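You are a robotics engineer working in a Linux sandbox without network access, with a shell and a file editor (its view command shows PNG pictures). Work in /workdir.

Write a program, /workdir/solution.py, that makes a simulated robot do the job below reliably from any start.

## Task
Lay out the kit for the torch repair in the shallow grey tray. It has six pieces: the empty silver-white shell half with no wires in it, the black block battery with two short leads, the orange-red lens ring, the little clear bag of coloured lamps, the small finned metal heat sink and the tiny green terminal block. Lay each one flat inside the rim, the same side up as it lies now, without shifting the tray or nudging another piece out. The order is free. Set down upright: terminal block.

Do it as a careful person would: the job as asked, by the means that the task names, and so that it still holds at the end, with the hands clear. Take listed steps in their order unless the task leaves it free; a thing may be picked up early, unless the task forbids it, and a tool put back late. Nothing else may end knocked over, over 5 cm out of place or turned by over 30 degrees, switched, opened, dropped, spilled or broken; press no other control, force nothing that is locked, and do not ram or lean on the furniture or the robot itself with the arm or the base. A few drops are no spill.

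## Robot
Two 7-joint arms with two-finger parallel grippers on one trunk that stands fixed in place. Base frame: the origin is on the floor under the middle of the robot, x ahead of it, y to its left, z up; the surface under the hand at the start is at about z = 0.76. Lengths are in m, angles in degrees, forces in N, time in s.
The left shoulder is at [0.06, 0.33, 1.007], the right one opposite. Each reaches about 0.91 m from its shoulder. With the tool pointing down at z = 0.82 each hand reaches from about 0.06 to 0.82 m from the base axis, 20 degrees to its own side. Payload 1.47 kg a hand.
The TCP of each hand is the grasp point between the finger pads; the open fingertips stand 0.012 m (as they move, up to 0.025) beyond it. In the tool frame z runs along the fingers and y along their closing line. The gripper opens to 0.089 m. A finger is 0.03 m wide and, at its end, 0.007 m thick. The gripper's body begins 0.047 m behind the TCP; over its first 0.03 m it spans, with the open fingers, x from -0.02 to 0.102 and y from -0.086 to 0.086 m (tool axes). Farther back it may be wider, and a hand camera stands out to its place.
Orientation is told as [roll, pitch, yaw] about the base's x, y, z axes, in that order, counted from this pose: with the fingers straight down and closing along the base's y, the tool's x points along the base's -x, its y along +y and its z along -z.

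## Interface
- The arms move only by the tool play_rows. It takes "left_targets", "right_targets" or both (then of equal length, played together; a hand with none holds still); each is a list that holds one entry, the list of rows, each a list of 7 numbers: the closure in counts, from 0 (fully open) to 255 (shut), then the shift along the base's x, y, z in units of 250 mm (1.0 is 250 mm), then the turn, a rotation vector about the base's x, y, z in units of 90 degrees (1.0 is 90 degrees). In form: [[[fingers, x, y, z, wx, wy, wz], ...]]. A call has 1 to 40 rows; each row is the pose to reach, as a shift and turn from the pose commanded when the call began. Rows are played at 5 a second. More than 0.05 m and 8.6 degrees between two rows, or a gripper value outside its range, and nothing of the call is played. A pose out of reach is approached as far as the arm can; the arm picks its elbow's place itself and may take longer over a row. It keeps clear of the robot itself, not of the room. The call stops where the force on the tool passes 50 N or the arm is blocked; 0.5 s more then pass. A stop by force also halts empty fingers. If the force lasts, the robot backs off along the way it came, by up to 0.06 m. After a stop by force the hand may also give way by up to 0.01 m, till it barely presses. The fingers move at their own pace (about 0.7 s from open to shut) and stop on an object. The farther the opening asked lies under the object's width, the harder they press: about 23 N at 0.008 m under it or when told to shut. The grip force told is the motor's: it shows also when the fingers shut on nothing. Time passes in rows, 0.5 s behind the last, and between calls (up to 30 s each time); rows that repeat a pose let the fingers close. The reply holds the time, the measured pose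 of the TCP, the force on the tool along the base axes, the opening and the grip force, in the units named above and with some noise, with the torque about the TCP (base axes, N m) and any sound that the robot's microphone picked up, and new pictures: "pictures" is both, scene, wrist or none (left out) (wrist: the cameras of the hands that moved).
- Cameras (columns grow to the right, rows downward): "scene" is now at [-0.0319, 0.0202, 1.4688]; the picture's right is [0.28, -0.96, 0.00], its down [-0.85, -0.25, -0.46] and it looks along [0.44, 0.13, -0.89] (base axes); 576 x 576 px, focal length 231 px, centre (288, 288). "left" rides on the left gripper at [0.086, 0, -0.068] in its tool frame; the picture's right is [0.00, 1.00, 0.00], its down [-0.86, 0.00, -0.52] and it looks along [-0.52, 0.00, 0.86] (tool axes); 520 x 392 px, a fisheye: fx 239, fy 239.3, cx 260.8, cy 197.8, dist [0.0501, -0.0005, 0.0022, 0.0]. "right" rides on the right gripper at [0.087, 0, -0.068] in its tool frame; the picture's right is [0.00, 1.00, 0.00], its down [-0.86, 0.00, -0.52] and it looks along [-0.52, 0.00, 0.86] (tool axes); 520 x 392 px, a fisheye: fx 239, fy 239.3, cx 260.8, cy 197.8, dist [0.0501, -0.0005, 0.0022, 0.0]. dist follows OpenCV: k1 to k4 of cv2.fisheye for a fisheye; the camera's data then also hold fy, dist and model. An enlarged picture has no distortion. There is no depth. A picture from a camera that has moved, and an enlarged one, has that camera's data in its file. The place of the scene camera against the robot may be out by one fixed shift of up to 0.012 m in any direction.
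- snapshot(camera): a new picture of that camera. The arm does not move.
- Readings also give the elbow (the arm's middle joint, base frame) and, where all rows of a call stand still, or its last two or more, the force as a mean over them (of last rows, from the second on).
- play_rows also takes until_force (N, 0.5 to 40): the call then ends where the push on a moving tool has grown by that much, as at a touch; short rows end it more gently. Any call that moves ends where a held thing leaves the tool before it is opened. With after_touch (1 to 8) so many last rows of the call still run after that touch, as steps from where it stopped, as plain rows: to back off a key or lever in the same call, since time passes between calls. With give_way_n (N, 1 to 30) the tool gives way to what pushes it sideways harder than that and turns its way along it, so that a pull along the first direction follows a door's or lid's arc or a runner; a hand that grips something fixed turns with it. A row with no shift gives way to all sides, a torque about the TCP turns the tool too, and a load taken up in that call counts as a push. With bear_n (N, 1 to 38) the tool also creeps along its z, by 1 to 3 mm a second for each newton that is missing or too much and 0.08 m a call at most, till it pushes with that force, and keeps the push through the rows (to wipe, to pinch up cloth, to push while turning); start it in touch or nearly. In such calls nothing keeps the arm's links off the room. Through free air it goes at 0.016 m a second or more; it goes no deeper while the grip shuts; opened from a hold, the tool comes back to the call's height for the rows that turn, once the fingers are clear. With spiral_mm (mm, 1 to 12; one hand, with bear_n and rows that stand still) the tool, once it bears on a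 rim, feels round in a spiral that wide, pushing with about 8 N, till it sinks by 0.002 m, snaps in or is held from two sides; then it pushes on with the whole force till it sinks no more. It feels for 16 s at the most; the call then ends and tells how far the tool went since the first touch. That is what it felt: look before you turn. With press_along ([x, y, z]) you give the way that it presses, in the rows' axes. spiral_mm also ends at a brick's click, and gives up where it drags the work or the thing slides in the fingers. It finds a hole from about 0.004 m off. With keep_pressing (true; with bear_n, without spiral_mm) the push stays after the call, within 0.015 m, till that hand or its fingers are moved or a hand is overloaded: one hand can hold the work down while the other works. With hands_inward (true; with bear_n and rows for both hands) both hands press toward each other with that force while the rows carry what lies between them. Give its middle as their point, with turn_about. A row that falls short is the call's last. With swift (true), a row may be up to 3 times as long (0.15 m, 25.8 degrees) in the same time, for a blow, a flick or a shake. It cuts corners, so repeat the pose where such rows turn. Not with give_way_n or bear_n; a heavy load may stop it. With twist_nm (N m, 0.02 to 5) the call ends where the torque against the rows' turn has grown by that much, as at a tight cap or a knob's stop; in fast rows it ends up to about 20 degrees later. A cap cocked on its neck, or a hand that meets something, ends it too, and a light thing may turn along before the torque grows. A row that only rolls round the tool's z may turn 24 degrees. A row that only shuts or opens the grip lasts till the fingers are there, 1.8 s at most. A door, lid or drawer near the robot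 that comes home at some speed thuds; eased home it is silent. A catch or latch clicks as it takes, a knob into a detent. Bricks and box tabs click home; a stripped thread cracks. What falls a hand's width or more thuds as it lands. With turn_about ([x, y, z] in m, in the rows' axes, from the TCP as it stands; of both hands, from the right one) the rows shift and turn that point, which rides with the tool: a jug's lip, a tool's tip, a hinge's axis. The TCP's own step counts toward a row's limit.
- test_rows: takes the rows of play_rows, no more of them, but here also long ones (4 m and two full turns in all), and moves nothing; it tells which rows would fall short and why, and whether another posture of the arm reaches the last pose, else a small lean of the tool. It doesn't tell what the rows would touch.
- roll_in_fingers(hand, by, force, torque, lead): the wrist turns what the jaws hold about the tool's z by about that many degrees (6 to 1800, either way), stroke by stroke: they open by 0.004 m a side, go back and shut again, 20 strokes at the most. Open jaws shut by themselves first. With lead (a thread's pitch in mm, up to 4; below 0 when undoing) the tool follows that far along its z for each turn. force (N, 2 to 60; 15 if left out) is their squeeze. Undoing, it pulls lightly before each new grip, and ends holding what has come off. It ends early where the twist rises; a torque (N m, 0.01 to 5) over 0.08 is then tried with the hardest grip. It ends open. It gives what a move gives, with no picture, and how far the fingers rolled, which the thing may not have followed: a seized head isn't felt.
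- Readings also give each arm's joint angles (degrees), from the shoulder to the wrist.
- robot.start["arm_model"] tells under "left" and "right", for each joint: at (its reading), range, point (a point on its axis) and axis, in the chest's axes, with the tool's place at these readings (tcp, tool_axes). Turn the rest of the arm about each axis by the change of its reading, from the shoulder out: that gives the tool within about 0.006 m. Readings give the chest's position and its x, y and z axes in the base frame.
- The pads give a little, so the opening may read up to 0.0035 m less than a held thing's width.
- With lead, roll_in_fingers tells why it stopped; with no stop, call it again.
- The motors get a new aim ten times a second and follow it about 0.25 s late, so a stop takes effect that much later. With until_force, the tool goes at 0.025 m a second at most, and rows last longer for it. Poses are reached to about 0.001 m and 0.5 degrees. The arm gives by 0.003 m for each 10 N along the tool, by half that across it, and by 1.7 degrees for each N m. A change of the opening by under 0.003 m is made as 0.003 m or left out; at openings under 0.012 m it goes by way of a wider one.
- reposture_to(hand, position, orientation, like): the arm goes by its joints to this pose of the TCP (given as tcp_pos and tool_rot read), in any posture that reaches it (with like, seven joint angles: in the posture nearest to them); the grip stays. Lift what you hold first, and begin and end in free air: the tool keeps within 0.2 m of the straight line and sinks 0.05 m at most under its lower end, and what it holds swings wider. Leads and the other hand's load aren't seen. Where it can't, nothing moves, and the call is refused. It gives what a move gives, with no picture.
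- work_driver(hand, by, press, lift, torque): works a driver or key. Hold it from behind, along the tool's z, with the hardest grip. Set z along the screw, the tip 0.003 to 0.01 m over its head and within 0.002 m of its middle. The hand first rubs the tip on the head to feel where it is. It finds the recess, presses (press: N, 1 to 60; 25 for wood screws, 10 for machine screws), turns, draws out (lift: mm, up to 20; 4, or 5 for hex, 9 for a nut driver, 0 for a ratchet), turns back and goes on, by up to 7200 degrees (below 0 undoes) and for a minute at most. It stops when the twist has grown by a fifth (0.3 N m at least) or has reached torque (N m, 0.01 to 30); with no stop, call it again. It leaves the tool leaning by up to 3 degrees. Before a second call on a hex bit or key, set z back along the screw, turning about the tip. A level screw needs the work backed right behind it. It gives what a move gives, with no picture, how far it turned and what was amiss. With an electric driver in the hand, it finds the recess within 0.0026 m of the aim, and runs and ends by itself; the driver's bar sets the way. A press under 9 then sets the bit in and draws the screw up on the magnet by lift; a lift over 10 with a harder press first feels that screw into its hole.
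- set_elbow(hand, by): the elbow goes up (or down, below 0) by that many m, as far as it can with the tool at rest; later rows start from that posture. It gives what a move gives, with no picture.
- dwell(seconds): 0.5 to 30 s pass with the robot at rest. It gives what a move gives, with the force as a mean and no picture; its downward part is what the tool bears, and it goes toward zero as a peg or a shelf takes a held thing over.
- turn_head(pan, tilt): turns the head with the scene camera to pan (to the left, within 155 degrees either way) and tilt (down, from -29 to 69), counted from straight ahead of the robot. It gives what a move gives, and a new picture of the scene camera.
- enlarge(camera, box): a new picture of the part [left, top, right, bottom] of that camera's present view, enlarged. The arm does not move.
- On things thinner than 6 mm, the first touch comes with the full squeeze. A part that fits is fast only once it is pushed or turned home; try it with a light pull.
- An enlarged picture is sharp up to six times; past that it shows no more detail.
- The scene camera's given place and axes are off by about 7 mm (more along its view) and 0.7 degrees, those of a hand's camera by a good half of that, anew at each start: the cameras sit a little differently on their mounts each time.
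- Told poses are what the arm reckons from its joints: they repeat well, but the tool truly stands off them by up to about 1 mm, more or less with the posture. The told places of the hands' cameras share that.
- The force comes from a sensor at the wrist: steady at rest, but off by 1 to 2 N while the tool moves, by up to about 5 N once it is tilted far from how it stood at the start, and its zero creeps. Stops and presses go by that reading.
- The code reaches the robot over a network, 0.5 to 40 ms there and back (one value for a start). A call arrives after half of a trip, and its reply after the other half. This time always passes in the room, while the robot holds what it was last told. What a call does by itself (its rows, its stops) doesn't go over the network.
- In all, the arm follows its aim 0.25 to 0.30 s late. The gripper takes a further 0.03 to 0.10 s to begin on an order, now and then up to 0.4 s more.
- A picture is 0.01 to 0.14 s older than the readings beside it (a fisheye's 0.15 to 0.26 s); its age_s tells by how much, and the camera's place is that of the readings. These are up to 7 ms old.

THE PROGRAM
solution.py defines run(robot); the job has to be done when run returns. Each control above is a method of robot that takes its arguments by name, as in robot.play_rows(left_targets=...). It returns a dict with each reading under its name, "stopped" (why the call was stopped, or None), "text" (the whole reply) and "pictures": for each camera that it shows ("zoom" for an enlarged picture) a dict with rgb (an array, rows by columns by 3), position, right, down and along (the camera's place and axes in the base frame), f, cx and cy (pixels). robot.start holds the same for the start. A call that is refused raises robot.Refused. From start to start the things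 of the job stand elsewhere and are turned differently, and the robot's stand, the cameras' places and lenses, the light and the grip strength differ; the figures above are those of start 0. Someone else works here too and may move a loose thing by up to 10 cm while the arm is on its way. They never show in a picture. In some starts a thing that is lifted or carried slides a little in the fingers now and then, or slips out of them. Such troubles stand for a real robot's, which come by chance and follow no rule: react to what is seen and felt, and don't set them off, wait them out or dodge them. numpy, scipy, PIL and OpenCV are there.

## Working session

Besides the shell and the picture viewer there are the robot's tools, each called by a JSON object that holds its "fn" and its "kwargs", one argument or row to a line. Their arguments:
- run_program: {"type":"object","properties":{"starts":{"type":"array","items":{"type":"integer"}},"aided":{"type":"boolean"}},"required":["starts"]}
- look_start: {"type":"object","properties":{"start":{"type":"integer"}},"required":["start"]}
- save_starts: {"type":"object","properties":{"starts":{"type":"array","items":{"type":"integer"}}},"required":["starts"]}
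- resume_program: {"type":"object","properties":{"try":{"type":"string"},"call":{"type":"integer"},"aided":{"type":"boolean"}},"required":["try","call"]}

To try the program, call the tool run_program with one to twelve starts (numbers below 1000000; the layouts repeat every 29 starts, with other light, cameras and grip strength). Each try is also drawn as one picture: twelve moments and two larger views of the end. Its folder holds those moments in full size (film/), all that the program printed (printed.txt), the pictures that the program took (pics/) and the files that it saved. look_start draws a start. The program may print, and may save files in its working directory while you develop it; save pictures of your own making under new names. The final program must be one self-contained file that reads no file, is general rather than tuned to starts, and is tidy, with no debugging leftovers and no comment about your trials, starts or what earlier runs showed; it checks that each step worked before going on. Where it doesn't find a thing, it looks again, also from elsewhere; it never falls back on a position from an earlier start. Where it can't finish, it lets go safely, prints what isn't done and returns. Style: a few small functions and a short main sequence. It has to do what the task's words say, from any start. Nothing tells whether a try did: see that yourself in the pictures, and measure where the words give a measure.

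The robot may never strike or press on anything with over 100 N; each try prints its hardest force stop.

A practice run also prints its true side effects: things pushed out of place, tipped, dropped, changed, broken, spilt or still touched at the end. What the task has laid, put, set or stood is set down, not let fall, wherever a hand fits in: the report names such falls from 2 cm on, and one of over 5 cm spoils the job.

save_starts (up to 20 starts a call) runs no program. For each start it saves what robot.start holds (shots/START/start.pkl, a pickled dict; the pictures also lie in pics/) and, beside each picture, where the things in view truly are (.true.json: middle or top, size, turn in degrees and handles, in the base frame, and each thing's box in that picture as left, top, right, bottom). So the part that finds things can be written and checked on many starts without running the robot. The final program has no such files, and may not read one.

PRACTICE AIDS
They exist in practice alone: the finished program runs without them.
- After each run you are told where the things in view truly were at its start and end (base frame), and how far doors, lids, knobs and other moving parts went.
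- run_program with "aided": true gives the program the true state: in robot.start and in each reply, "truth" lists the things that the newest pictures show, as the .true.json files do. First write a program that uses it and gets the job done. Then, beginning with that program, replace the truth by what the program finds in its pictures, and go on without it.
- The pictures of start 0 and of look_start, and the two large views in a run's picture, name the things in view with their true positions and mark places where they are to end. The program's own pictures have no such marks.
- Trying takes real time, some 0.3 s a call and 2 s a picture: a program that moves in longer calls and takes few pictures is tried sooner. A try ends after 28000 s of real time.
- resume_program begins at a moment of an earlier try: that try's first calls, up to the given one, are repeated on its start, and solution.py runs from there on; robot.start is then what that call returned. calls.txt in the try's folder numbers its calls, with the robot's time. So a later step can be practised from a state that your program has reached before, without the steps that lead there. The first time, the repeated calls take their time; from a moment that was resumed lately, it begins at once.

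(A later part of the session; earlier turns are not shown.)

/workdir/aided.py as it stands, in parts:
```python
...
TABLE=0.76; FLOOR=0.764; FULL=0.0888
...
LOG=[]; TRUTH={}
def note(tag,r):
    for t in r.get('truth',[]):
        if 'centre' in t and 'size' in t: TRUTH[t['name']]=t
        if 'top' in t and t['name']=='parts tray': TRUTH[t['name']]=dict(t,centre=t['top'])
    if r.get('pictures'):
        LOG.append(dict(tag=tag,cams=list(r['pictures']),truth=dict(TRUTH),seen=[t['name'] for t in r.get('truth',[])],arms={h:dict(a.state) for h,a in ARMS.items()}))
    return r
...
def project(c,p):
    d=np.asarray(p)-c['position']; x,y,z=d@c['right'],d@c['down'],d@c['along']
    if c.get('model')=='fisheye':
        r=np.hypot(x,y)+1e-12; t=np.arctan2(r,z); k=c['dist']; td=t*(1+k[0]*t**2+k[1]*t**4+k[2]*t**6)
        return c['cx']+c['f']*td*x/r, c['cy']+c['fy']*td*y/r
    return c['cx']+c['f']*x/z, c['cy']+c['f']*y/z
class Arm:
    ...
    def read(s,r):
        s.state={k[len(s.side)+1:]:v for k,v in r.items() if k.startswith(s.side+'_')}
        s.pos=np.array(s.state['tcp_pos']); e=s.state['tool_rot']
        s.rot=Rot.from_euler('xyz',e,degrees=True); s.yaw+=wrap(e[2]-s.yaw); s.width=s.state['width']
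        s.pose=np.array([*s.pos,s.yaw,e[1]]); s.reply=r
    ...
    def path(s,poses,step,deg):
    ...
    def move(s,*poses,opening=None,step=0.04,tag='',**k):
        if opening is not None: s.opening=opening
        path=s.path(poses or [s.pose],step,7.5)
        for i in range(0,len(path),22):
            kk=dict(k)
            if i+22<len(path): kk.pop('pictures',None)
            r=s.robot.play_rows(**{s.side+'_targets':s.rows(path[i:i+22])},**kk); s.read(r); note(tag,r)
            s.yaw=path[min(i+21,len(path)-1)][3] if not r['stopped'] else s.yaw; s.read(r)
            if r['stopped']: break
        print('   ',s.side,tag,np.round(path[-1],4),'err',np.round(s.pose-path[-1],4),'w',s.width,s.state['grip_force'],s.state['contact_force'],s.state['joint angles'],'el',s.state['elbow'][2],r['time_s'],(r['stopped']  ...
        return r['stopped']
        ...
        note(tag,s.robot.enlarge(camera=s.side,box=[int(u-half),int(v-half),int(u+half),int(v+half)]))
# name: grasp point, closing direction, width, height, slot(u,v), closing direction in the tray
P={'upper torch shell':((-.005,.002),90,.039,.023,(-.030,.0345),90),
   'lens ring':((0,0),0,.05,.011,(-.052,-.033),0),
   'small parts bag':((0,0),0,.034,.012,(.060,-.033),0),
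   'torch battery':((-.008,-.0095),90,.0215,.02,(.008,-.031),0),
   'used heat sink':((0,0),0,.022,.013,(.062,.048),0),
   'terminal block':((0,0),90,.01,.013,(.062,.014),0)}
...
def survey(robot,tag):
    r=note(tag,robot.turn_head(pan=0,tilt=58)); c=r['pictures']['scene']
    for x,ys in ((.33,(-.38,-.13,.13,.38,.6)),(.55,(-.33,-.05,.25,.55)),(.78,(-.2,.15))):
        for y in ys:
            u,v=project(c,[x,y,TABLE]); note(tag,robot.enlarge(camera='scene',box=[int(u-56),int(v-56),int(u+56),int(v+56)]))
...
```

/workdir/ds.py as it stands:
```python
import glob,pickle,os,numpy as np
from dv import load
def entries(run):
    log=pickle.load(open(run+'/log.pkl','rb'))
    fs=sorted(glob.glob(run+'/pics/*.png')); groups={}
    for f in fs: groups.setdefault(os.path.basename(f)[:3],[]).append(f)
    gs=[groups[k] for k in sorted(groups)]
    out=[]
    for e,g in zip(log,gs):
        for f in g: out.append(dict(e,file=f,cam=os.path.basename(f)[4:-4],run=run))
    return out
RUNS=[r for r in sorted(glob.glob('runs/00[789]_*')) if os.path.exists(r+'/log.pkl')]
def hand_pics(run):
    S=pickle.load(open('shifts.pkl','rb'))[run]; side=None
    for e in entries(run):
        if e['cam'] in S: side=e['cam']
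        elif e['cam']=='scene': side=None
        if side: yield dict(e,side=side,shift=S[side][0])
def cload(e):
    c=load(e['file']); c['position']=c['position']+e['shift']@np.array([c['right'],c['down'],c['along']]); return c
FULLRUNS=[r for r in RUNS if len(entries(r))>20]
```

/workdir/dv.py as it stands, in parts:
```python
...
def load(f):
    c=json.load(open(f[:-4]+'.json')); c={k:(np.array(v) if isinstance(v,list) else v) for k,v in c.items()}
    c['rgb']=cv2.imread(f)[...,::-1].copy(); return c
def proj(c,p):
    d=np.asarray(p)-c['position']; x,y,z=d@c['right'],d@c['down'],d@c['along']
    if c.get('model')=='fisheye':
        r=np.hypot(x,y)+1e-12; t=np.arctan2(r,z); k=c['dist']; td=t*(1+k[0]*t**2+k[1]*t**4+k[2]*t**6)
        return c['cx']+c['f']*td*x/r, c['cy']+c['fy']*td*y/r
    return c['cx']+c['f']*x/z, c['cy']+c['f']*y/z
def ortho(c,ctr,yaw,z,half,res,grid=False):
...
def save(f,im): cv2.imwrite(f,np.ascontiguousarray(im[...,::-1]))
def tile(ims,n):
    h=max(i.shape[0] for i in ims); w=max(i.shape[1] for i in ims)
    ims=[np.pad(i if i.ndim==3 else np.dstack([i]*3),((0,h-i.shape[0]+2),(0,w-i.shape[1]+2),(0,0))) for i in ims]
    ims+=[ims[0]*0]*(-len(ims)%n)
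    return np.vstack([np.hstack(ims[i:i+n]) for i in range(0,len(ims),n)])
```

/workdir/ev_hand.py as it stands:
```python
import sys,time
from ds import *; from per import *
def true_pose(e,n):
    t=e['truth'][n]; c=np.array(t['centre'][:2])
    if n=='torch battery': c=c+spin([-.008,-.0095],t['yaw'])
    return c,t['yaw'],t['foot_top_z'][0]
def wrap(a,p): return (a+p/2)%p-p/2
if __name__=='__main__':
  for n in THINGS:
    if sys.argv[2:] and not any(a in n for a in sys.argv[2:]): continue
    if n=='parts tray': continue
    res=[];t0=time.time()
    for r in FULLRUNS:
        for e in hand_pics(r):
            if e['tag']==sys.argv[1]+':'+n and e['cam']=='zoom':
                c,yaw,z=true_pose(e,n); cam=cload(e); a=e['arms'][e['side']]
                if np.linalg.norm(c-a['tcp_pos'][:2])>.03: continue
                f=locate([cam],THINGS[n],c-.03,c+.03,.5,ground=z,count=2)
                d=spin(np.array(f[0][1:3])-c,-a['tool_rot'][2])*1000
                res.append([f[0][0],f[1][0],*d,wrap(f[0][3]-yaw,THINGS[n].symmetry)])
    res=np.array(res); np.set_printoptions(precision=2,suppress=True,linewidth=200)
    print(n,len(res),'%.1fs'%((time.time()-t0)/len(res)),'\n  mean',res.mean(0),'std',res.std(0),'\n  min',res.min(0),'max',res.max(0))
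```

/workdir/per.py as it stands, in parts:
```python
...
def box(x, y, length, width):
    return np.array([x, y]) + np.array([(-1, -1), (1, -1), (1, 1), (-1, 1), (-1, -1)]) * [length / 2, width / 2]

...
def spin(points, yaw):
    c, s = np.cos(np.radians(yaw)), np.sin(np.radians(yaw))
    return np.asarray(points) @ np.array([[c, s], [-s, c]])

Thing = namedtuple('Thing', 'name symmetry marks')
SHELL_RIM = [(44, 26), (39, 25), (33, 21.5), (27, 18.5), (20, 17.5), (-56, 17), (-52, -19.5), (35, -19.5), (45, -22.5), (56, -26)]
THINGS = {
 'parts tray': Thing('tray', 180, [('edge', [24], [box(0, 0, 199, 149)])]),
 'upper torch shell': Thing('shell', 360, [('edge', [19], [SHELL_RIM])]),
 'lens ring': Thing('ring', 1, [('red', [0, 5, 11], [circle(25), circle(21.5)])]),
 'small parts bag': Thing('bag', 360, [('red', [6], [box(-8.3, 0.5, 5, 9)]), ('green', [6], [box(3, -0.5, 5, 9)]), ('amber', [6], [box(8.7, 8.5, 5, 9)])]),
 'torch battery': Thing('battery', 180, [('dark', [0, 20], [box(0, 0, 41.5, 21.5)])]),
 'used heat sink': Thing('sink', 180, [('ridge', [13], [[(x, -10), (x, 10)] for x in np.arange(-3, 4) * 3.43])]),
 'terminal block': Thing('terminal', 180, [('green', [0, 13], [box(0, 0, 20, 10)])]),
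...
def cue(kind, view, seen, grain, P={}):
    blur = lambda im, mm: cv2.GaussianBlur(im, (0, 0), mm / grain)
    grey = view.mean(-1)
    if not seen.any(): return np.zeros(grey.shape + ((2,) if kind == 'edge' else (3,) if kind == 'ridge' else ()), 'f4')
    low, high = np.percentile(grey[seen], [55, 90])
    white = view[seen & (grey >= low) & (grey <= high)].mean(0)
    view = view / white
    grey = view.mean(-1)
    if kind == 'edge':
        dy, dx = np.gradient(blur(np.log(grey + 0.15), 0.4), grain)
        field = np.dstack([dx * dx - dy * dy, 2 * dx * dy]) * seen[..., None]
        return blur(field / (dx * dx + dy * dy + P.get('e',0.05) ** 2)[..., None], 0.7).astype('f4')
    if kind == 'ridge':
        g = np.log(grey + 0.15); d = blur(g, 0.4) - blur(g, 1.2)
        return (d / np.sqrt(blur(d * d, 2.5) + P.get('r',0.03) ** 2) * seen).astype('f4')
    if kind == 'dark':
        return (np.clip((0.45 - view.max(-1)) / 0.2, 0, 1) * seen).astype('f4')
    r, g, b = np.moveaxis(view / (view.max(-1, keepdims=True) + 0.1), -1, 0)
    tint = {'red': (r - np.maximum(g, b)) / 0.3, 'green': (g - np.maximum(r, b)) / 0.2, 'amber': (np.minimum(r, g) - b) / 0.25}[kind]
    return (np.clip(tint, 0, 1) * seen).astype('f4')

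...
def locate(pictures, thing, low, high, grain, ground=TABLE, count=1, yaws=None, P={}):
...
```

```bash
cd /workdir && cat > lay.py <<'E'
import numpy as np, itertools
from scipy.optimize import minimize
# rects (cx,cy,hx,hy) in grasp frame: x along the pads, y closing
def sym(r): return r+[(-a,-b,c,d) for a,b,c,d in r]
IT={'shell':(sym([(0,0,57.5,19.5),(47,0,10.5,27.7)]),39),'ring':([(0,0,25,10),(0,0,10,25),(0,0,22,15),(0,0,15,22),(0,0,18.5,18.5)],50),
'bag':([(0,0,26,17)],34),'battery':(sym([(0,0,21,11),(29,2,8,3),(24,16,4,14)]),22),'sink':([(0,0,10,11)],22),'terminal':([(0,0,10,5)],10)}
def place(rs,p,o):
    a=np.array(rs,float)
    if o: a=np.stack([-a[:,1],a[:,0],a[:,3],a[:,2]],1)
    a[:,:2]+=p; return a
def gaps(a,b):
    d=np.abs(a[:,None,:2]-b[None,:,:2])-a[:,None,2:]-b[None,:,2:]
    return np.where((d>0).all(-1),np.hypot(d[...,0],d[...,1]),d.max(-1)).min()
def cons(x,os,order):
    out=[];done=[]
    for k,n in enumerate(order):
        rs,w=IT[n]; p=x[2*k:2*k+2]; a=place(rs,p,os[k]); f=place([(0,0,15+(6 if n=='ring' else 0),w/2+3.5+10.5)],p,os[k])
        out+=list(([95,70]-np.abs(a[:,:2])-a[:,2:]).min(0))+list(([96.5,71.5]-np.abs(f[:,:2])-f[:,2:]).min(0))
        for b in done: out+=[gaps(a,b)+1,gaps(f,b)+1]
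        done.append(a)
    return np.array(out)
rng=np.random.default_rng(0); R=[]
import time; t=time.time()
while time.time()-t<240:
    order=['shell']+list(rng.permutation(['ring','bag','battery']))+['sink','terminal']
    if rng.random()<.4: order=list(rng.permutation(['shell','ring','bag','battery','sink']))+['terminal']
    os=rng.integers(0,2,6); x0=np.r_[(rng.uniform(-1,1,(6,2))*[70,45]).ravel(),-20]
    r=minimize(lambda x:-x[-1],x0,jac=lambda x:np.r_[np.zeros(12),-1],constraints={'type':'ineq','fun':lambda x:cons(x,os,order)-x[-1]},method='SLSQP',options=dict(maxiter=40))
    R.append((cons(r.x,os,order).min(),order,os,r.x))
print(len(R))
for m,order,os,x in sorted(R,key=lambda r:-r[0])[:7]: print('%.1f'%m,[(str(n),int(o),round(x[2*k]),round(x[2*k+1])) for k,(n,o) in enumerate(zip(order,os))])
E
python lay.py
```

```text
1954
5.6 [('shell', 1, -9, 7), ('battery', 0, 52, 34), ('ring', 0, -63, 6), ('bag', 0, 63, -17), ('sink', 1, -66, -39), ('terminal', 1, -72, 51)]
5.5 [('bag', 0, -63, -32), ('ring', 1, -52, 28), ('shell', 1, 58, -5), ('sink', 1, 9, 8), ('battery', 1, -8, -28), ('terminal', 0, 7, 42)]
5.4 [('bag', 1, 8, 39), ('shell', 1, 58, -7), ('ring', 1, -52, 39), ('battery', 1, -60, -28), ('sink', 0, 10, -25), ('terminal', 1, -23, -7)]
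5.2 [('shell', 0, 32, -33), ('bag', 1, -15, 34), ('ring', 0, -58, -16), ('battery', 1, 51, 28), ('sink', 0, -52, 41), ('terminal', 0, 21, 18)]
5.2 [('sink', 1, 9, -28), ('shell', 0, -32, 33), ('battery', 1, -59, -28), ('ring', 0, 55, 20), ('bag', 1, 60, -36), ('terminal', 1, -25, -16)]
5.2 [('shell', 0, -32, -33), ('bag', 0, 64, -24), ('ring', 1, 52, 30), ('battery', 1, -22, 28), ('sink', 0, 8, 41), ('terminal', 0, -52, 20)]
5.0 [('shell', 1, 58, -6), ('bag', 1, -41, -21), ('battery', 0, -53, 35), ('ring', 0, 5, -22), ('sink', 0, -77, -26), ('terminal', 0, 7, 40)]
```

```bash
cd /workdir && cat > lay2.py <<'E'
import sys,time
src=open('lay.py').read().split('rng=np.random')[0]; exec(src)
rng=np.random.default_rng(int(sys.argv[1])); t=time.time(); R=[]
def solve(L):
    order=[l[0] for l in L]; os=[l[1] for l in L]; x0=np.r_[np.array([l[2:] for l in L],float).ravel(),-10]
    r=minimize(lambda x:-x[-1],x0,jac=lambda x:np.r_[np.zeros(12),-1],constraints={'type':'ineq','fun':lambda x:cons(x,os,order)-x[-1]},method='SLSQP',options=dict(maxiter=25))
    return cons(r.x,os,order).min(),[[n,o,*r.x[2*k:2*k+2]] for k,(n,o) in enumerate(zip(order,os))]
while time.time()-t<480:
    cur=solve([[n,rng.integers(2),*rng.uniform(-1,1,2)*[70,45]] for n in IT]); best=cur
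    for it in range(350):
        L=[list(l) for l in cur[1]]; u=rng.random(); i,j=rng.choice(6,2,replace=False)
        if u<.45: L[i][1:]=[rng.integers(2),*rng.uniform(-1,1,2)*[75,50]]
        elif u<.6: L[i][1]=1-L[i][1]
        elif u<.8: L[i][2:],L[j][2:]=L[j][2:],L[i][2:]
        elif max(i,j)<5: L[i],L[j]=L[j],L[i]
        n=solve(L)
        if n[0]>cur[0]-rng.exponential(.3): cur=n
        if cur[0]>best[0]: best=cur
        if time.time()-t>500: break
    R.append(best)
for m,L in sorted(R,key=lambda r:-r[0])[:4]: print('%.1f'%m,[(n,int(o),round(a),round(b)) for n,o,a,b in L])
E
(OMP_NUM_THREADS=1 python lay2.py 1 & OMP_NUM_THREADS=1 python lay2.py 2; wait)
```

```text
7.7 [('ring', 0, 62, 22), ('sink', 0, 8, -16), ('shell', 0, -30, 30), ('bag', 1, 58, -36), ('battery', 0, -45, -26), ('terminal', 1, 2, -49)]
7.2 [('ring', 0, 63, -25), ('bag', 1, 58, 32), ('shell', 0, -23, 31), ('sink', 1, 1, -49), ('battery', 0, -50, -29), ('terminal', 1, 13, -18)]
7.2 [('bag', 1, 14, -37), ('sink', 1, 13, 49), ('shell', 1, -56, 5), ('battery', 0, 51, 31), ('ring', 0, 63, -25), ('terminal', 0, -15, 14)]
7.1 [('ring', 1, -5, -28), ('sink', 1, -6, 49), ('shell', 1, 56, 5), ('bag', 0, -62, -33), ('battery', 0, -51, 26), ('terminal', 1, 11, 18)]
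8.3 [('sink', 0, 73, 15), ('ring', 1, 6, 33), ('battery', 1, 55, -24), ('bag', 1, 3, -36), ('shell', 1, -55, -4), ('terminal', 1, 61, 48)]
7.8 [('shell', 0, 30, -30), ('bag', 0, -61, -10), ('ring', 1, -19, 36), ('battery', 0, 50, 29), ('sink', 0, -74, 39), ('terminal', 1, -61, -49)]
7.6 [('sink', 0, -66, 16), ('battery', 0, -8, 21), ('ring', 1, -4, -37), ('shell', 1, 55, -1), ('bag', 0, -61, -32), ('terminal', 1, -67, 49)]
7.1 [('bag', 0, 62, -11), ('shell', 0, -29, -31), ('ring', 1, 18, 33), ('sink', 0, 74, 37), ('battery', 0, -50, 33), ('terminal', 1, 67, -49)]
```

```bash
cd /workdir && python - <<'E'
import re
s=open('per.py').read()
s=s.replace("""    if kind == 'ridge':
        g = np.log(grey + 0.15); d = blur(g, 0.4) - blur(g, 1.2)
""","""    if kind == 'busy':
        g = np.log(grey + 0.15); d = blur(g, 0.4) - blur(g, 1.2); e = blur(d * d, 1.0)
        return (e / (e + P.get('b',0.03) ** 2) * seen).astype('f4')
    if kind == 'ridge':
        g = np.log(grey + 0.15); d = blur(g, 0.4) - blur(g, 1.2)
""")
s=s.replace("for x in np.arange(-3, 4) * 3.43])]),","for x in np.arange(-3, 4) * 3.43]), ('busy', [3, 13], [box(0, 0, 22, 20)])]),")
open('per.py','w').write(s)
E
cat > t10.py <<'E'
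from ds import *; from per import *; from ev_hand import true_pose,wrap
np.set_printoptions(precision=2,suppress=True,linewidth=200)
n='upper torch shell'; data=[]
for r in FULLRUNS:
    for e in hand_pics(r):
        if e['tag'] in('pre:'+n,'post:'+n,'near:'+n) and e['cam']=='zoom':
            c,yaw,z=true_pose(e,n)
            if np.linalg.norm(c-e['arms'][e['side']]['tcp_pos'][:2])<.02: data.append((e,cload(e),c,yaw,z))
for kind in('edge','ridge'):
  for h in(17,19,21,23):
    res={}
    for e,cam,c,yaw,z in data:
        f=locate([cam],Thing('t',360,[(kind,[h],[SHELL_RIM])]),c-.012,c+.012,.5,ground=z,yaws=yaw+np.arange(-2,3))[0]
        k=abs(wrap(yaw-e['arms'][e['side']]['tool_rot'][2],360))>90
        res.setdefault(k,[]).append([f[0],*spin(np.array(f[1:3])-c,-yaw)*1000,f[3]-yaw])
    print(kind,h,*[f'{t} {len(v)} {np.mean(v,0)} {np.std(v,0)}' for t,v in sorted(res.items())])
E
python t10.py; python ev_hand.py pre sink;  python ev_hand.py near sink bag;  python ev_hand.py post sink bag batt term ring
```

```text
edge 17 False 34 [ 0.68  1.26 -0.76  0.65] [0.07 1.1  0.83 0.48] True 9 [ 0.65 -0.24 -0.86 -0.44] [0.07 1.06 0.81 0.5 ]
edge 19 False 34 [ 0.69  0.32 -0.58  0.68] [0.07 1.21 0.9  0.47] True 9 [ 0.62  1.61 -0.91 -0.33] [0.09 0.9  0.91 0.67]
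edge 21 False 34 [ 0.68 -0.57 -0.51  0.76] [0.08 1.17 0.84 0.49] True 9 [ 0.59  4.19 -1.25 -0.44] [0.1  1.65 1.08 0.68]
edge 23 False 34 [ 0.66 -1.65 -0.66  0.71] [0.1  1.76 1.67 0.57] True 9 [ 0.56  5.78 -1.32 -0.11] [0.11 2.54 0.94 0.57]
ridge 17 False 34 [ 0.69  0.89 -1.27  0.29] [0.14 1.81 2.06 0.79] True 9 [ 0.64  0.04 -1.24 -0.11] [0.16 0.66 0.91 0.74]
ridge 19 False 34 [ 0.63  0.05 -1.03  0.56] [0.13 1.53 1.7  0.74] True 9 [ 0.55  2.31 -1.22  0.  ] [0.16 1.15 0.96 0.82]
ridge 21 False 34 [ 0.49 -0.62 -0.94  1.03] [0.11 1.73 1.65 0.57] True 9 [ 0.42  4.47 -1.31  0.44] [0.11 1.73 0.99 0.83]
ridge 23 False 34 [ 0.37 -1.03 -0.52  1.26] [0.08 0.95 1.1  0.88] True 9 [ 0.28  6.06 -2.43 -0.22] [0.03 1.61 2.36 0.92]
used heat sink 16 0.1s 
  mean [ 0.48  0.09 -1.87  0.63  1.69] std [0.04 0.05 2.64 0.79 3.39] 
  min [ 0.4   0.05 -8.48 -0.37 -4.  ] max [0.55 0.21 1.45 2.23 7.  ]
small parts bag 8 0.1s 
  mean [ 0.41  0.06  0.18  0.43 -2.88] std [0.09 0.   0.91 0.74 0.93] 
  min [ 0.33  0.05 -0.93 -0.97 -4.  ] max [ 0.6   0.06  1.82  1.58 -1.  ]
used heat sink 8 0.1s 
  mean [ 0.44  0.29 -1.53  0.91  2.38] std [0.05 0.03 1.94 0.7  3.6 ] 
  min [ 0.35  0.22 -4.37  0.   -3.  ] max [0.49 0.34 1.95 2.19 7.  ]
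lens ring 16 0.0s 
  mean [ 0.71  0.03 -0.06  0.37  0.  ] std [0.06 0.01 1.11 0.84 0.  ] 
  min [ 0.62  0.02 -1.54 -0.86  0.  ] max [0.84 0.04 2.04 2.01 0.  ]
small parts bag 14 0.1s 
  mean [ 0.66  0.06  1.09  0.19 -2.21] std [0.05 0.   1.45 1.04 1.32] 
  min [ 0.56  0.06 -0.5  -1.1  -4.  ] max [0.74 0.07 5.28 2.53 1.  ]
torch battery 16 0.1s 
  mean [ 0.72  0.37 -2.4  -0.37  0.18] std [0.1  0.06 3.78 0.87 1.35] 
  min [  0.52   0.26 -11.92  -1.95  -1.94] max [0.87 0.49 3.33 1.17 2.94]
used heat sink 15 0.1s 
  mean [ 0.5   0.19 -0.9   0.39  0.13] std [0.07 0.05 3.12 2.44 2.16] 
  min [ 0.35  0.12 -6.58 -4.62 -3.  ] max [0.59 0.3  3.43 4.98 6.  ]
terminal block 13 0.0s 
  mean [0.72 0.03 0.1  0.01 0.08] std [0.03 0.03 1.68 1.19 1.38] 
  min [ 0.62  0.02 -2.51 -2.06 -2.  ] max [0.76 0.1  4.86 1.54 3.  ]
```

```bash
cd /workdir && sed -i "s/('edge', \[19\], \[SHELL_RIM\])/('edge', [18], [np.array(SHELL_RIM) + [0.7, -0.7]])/" per.py && cat > t11.py <<'E'
from ds import *; from per import *; from ev_hand import true_pose,wrap
from dv import save,tile
ims=[];n='used heat sink'
for r in FULLRUNS:
    for e in hand_pics(r):
        if e['tag']=='pre:'+n and e['cam']=='zoom':
            c,yaw,z=true_pose(e,n); cam=cload(e)
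            f=locate([cam],THINGS[n],c-.03,c+.03,.5,ground=z)[0]
            from dv import ortho
            ty=e['arms'][e['side']]['tool_rot'][2]
            o=ortho(cam,c,ty,z+.013,.022,.00015); o=np.clip(o*1.4,0,255).astype('u1')
            b=spin(spin(box(0,0,22,20),f[3])/1000+f[1:3]-c,-ty)/.00015*[1,-1]+147
            cv2.polylines(o,[b.astype('i4')],True,(255,0,0)); cv2.putText(o,'%.2f'%f[0],(3,15),0,.5,(255,255,0)); ims.append(o)
save('v/a.png',tile(ims,6))
E
python t11.py && echo ok
```

```text
ok
```

View /workdir/v/a.png

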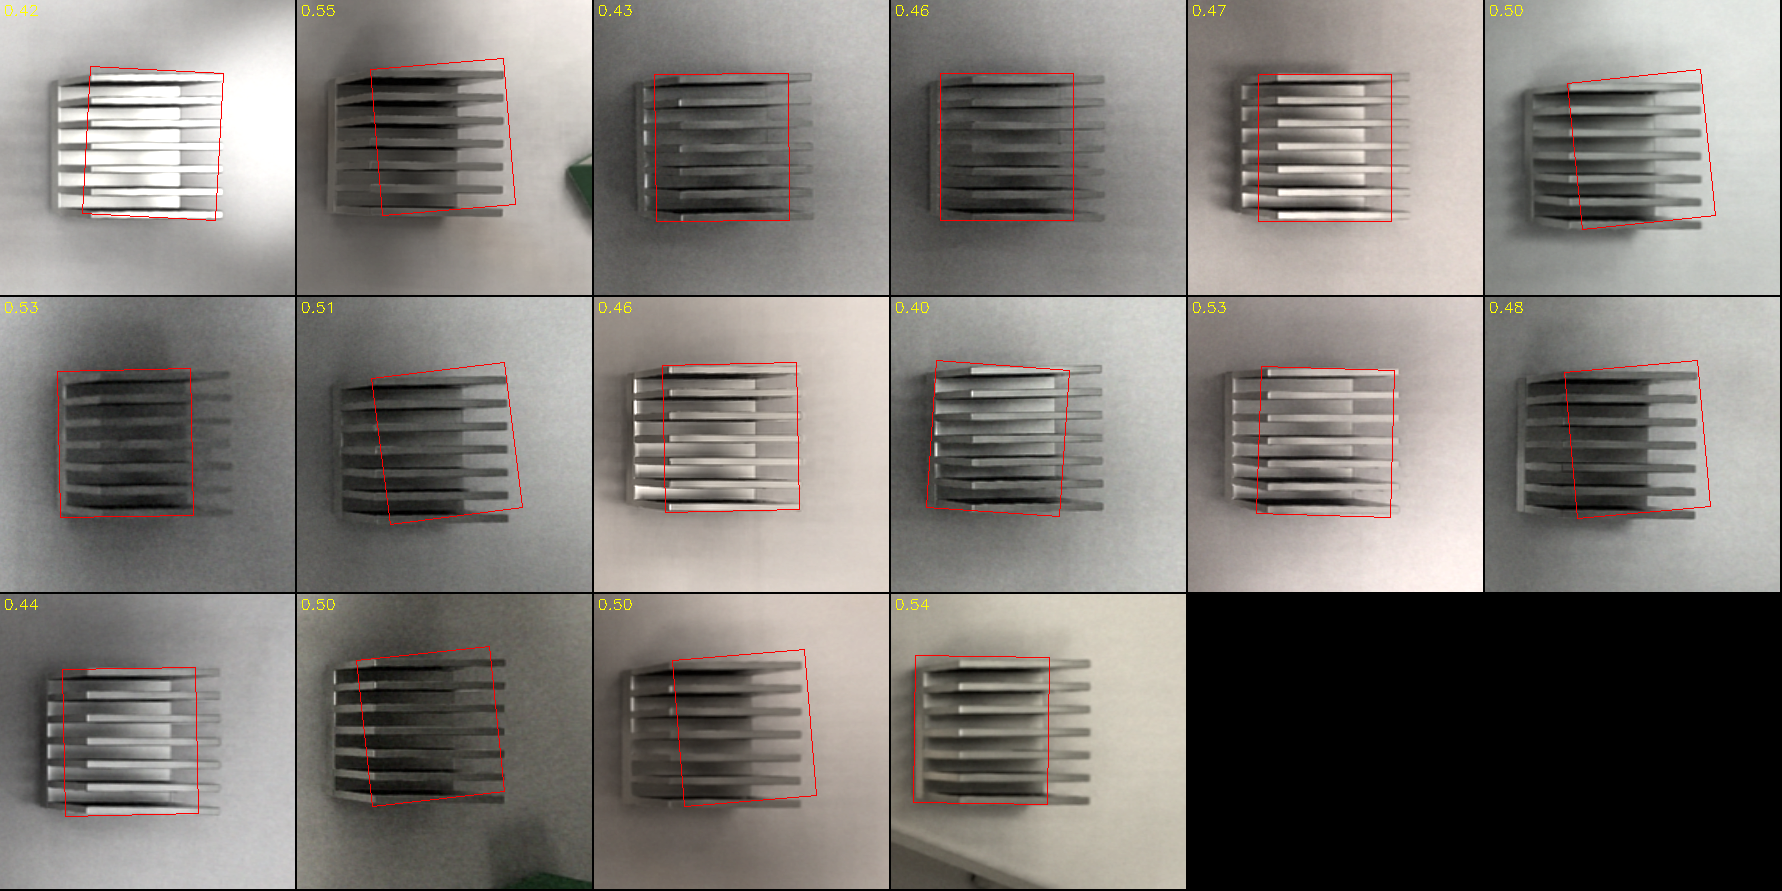

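```bash
cd /workdir && cat > t12.py <<'E'
from ds import *; from per import *; from ev_hand import true_pose,wrap
np.set_printoptions(precision=2,suppress=True,linewidth=200)
n='used heat sink'; data=[]
for r in FULLRUNS:
    for e in hand_pics(r):
        if e['tag'] in('pre:'+n,'post:'+n,'near:'+n) and e['cam']=='zoom':
            c,yaw,z=true_pose(e,n)
            if np.linalg.norm(c-e['arms'][e['side']]['tcp_pos'][:2])<.02: data.append((e,cload(e),c,yaw,z))
F=[[(x,-10),(x,10)] for x in np.arange(-3,4)*3.43]; F2=[[(x,-10),(x,10)] for x in np.linspace(-10.5,10.5,13)]; B=[box(0,0,22,20)]; ENDS=[[(-11,y),(11,y)] for y in(-10,10)]
for name,m in dict(F=[('edge',[13],F)],F2=[('edge',[13],F2)],FB=[('edge',[13],F2),('edge',[1],B)],FE=[('edge',[13],F2),('edge',[1],ENDS)],Fb=[('edge',[13],F2),('busy',[2,13],B)],FBb=[('edge',[13],F2),('edge',[1],B),('busy',[2,13],B)]).items():
  for P in({},{'e':.025,'b':.02}):
    res=[]
    for e,cam,c,yaw,z in data:
        f=locate([cam],Thing('t',180,m),c-.02,c+.02,.4,ground=z,P=P)[0]
        res.append([f[0],*spin(np.array(f[1:3])-c,-e['arms'][e['side']]['tool_rot'][2])*1000,wrap(f[3]-yaw,180)])
    res=np.array(res); print(name,len(P),res.mean(0),res.std(0),res.min(0),res.max(0))
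E
python t12.py
```

```text
F 0 [ 0.67 -2.62  0.3  -0.37] [0.05 1.54 0.77 2.19] [ 0.58 -5.24 -1.6  -5.6 ] [0.82 0.8  1.57 4.2 ]
F 2 [ 0.71 -2.52  0.29 -0.27] [0.05 1.48 0.77 2.09] [ 0.62 -5.02 -1.6  -5.6 ] [0.84 0.8  1.57 4.2 ]
F2 0 [ 0.62 -2.88  0.22  0.23] [0.05 1.54 1.   1.51] [ 0.53 -5.29 -2.35 -2.4 ] [0.76 0.92 2.38 4.6 ]
F2 2 [ 0.65 -2.2   0.21 -2.09] [ 0.04  4.38  0.94 14.26] [  0.57  -5.24  -2.35 -89.4 ] [ 0.78 23.53  1.62  4.2 ]
FB 0 [ 0.48  0.08  0.06 -0.21] [0.04 1.31 1.37 1.33] [ 0.41 -2.24 -4.76 -4.  ] [0.55 3.69 1.79 2.6 ]
FB 2 [ 0.51  0.02  0.09 -0.04] [0.04 1.35 1.28 1.32] [ 0.43 -2.63 -4.76 -4.  ] [0.58 3.43 1.79 2.6 ]
FE 0 [  0.28  -0.77  -1.6  -10.19] [ 0.08  8.05  7.49 26.2 ] [  0.12 -20.69 -20.54 -88.6 ] [ 0.4  18.21 19.99  8.8 ]
FE 2 [ 0.31  1.46 -2.22 -9.42] [ 0.08  5.36  8.01 30.45] [  0.15  -7.82 -20.54 -88.6 ] [ 0.43 18.21 19.99 68.8 ]
Fb 0 [ 0.5  -2.07  0.43 -0.12] [0.04 2.06 1.55 2.29] [ 0.42 -6.06 -5.64 -6.2 ] [0.57 1.99 3.08 4.6 ]
Fb 2 [ 0.48 -2.71  0.44 -0.27] [0.03 2.41 2.29 2.6 ] [ 0.4  -6.68 -6.81 -6.2 ] [0.54 2.38 3.82 7.4 ]
FBb 0 [ 0.43 -0.01  0.14  0.12] [0.03 1.32 1.46 1.78] [ 0.36 -2.63 -5.56 -4.4 ] [0.48 3.12 2.8  6.  ]
FBb 2 [ 0.43 -0.15  0.29  0.7 ] [0.03 1.4  1.85 2.34] [ 0.35 -2.63 -5.59 -4.4 ] [0.47 3.43 3.6  8.2 ]
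```

```bash
cd /workdir && python - <<'E'
s=open('per.py').read()
import re
s=re.sub(r" 'used heat sink': .*\n"," 'used heat sink': Thing('sink', 180, [('edge', [13], [[(x, -10), (x, 10)] for x in np.linspace(-10.5, 10.5, 13)]), ('edge', [1], [box(0, 0, 22, 20)]), ('busy', [2, 13], [box(0, 0, 22, 20)])]),\n",s)
s=s.replace("('edge', [24], [box(0, 0, 199, 149)])","('edge', [24], [box(0, 0, 197, 147)])")
open('per.py','w').write(s)
E
cat > survey.py <<'E'
import pickle
import numpy as np
from aided import *
def run(robot):
    arms=[Arm(robot,'left'),Arm(robot,'right')]
    note('start',robot.start)
    for a in arms:
        a.move([*a.pos[:2],max(a.pos[2],0.95),a.yaw,0],opening=FULL,tag='rise')
        r=robot.reposture_to(hand=a.side,position=[0.16,0.66*a.sign,1.05],orientation=[0,0,165*a.sign],like=[-73,-18,0,124,0,75,-84])
        a.yaw=165*a.sign; a.read(r); OUT.append((a.state['joint angles'],r['stopped'],r['time_s']))
    r=note('survey',robot.turn_head(pan=0,tilt=56))
    for v in (0,1):
        for u in range(5):
            note('survey',robot.enlarge(camera='scene',box=[48+96*u,200+96*v,144+96*u,296+96*v]))
    pickle.dump(LOG,open('log.pkl','wb')); pickle.dump(OUT,open('out.pkl','wb'))
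OUT=[]
E
python - <<'E'
a=open('/workdir/aided.py').read().split('# name: grasp point')[0].replace("        print('   ',s.side,tag","        if 0: print('   ',s.side,tag")
b=open('/workdir/survey.py').read().replace('from aided import *\n','')
open('/workdir/solution.py','w').write(a+b)
E
python - <<'E'
import sys; sys.path.insert(0,'/workdir')
import os; os.chdir('/workdir')
from ds import *; from dv import *
e=[e for e in entries('runs/009_start5') if e['tag']=='survey'][0]; c=load(e['file'])
print(c['position'],c['f'])
for p in [(.2,0),(.2,.65),(.2,-.55),(.5,.65),(.85,0),(.85,.4)]: print(p,np.round(proj(c,[*p,.76])))
import glob,json
P={}
for f in sorted(glob.glob('shots/*/pics/*.true.json'))+sorted(glob.glob('shots/*/*.true.json')):
    d=json.load(open(f)); d=d if isinstance(d,list) else d.get('things',d)
    for t in d:
        if 'centre' in t: P.setdefault(t['name'],set()).add(tuple(t['centre'][:2]))
for n in ['upper torch shell','small parts bag','torch battery','used heat sink','terminal block','pocket torch']:
    a=np.array(list(P[n])); print(n,len(a),a.min(0),a.max(0))
E
```

```text
[-2.2500e-02 -1.0000e-04  1.4747e+00] 276.8
(0.2, 0) [288. 360.]
(0.2, 0.65) [ 40. 360.]
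(0.2, -0.55) [498. 360.]
(0.5, 0.65) [ 84. 267.]
(0.85, 0) [288. 194.]
(0.85, 0.4) [184. 194.]
upper torch shell 30 [0.261 0.14 ] [0.491 0.548]
small parts bag 29 [ 0.236 -0.353] [0.48  0.083]
torch battery 31 [ 0.264 -0.324] [0.482 0.076]
used heat sink 29 [ 0.23  -0.406] [0.47  0.045]
terminal block 29 [ 0.228 -0.407] [ 0.473 -0.032]
pocket torch 1 [0.62 0.52] [0.62 0.52]
```

```bash
cd /workdir && python - <<'E'
s=open('survey.py').read()
s=s.replace("""    for v in (0,1):
        for u in range(5):
            note('survey',robot.enlarge(camera='scene',box=[48+96*u,200+96*v,144+96*u,296+96*v]))
""","""    c=r['pictures']['scene']; uv=np.array([project(c,[x,y,TABLE]) for x in(.19,.87) for y in(-.55,.65)])
    lo,hi=np.maximum(uv.min(0),0),np.minimum(uv.max(0),576); n=np.ceil((hi-lo)/96).astype(int)
    o=np.clip((lo+hi)/2-n*48,0,576-96*n).astype(int); OUT.append((n,o))
    for v in range(n[1]):
        for u in range(n[0]):
            note('survey',robot.enlarge(camera='scene',box=[int(o[0]+96*u),int(o[1]+96*v),int(o[0]+96*u+96),int(o[1]+96*v+96)]))
""").replace("tilt=56","tilt=58")
open('survey.py','w').write(s)
a=open('/workdir/aided.py').read().split('# name: grasp point')[0].replace("        print('   ',s.side,tag","        if 0: print('   ',s.side,tag")
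open('/workdir/solution.py','w').write(a+s.replace('from aided import *\n',''))
E
```

```text
(no output)
```

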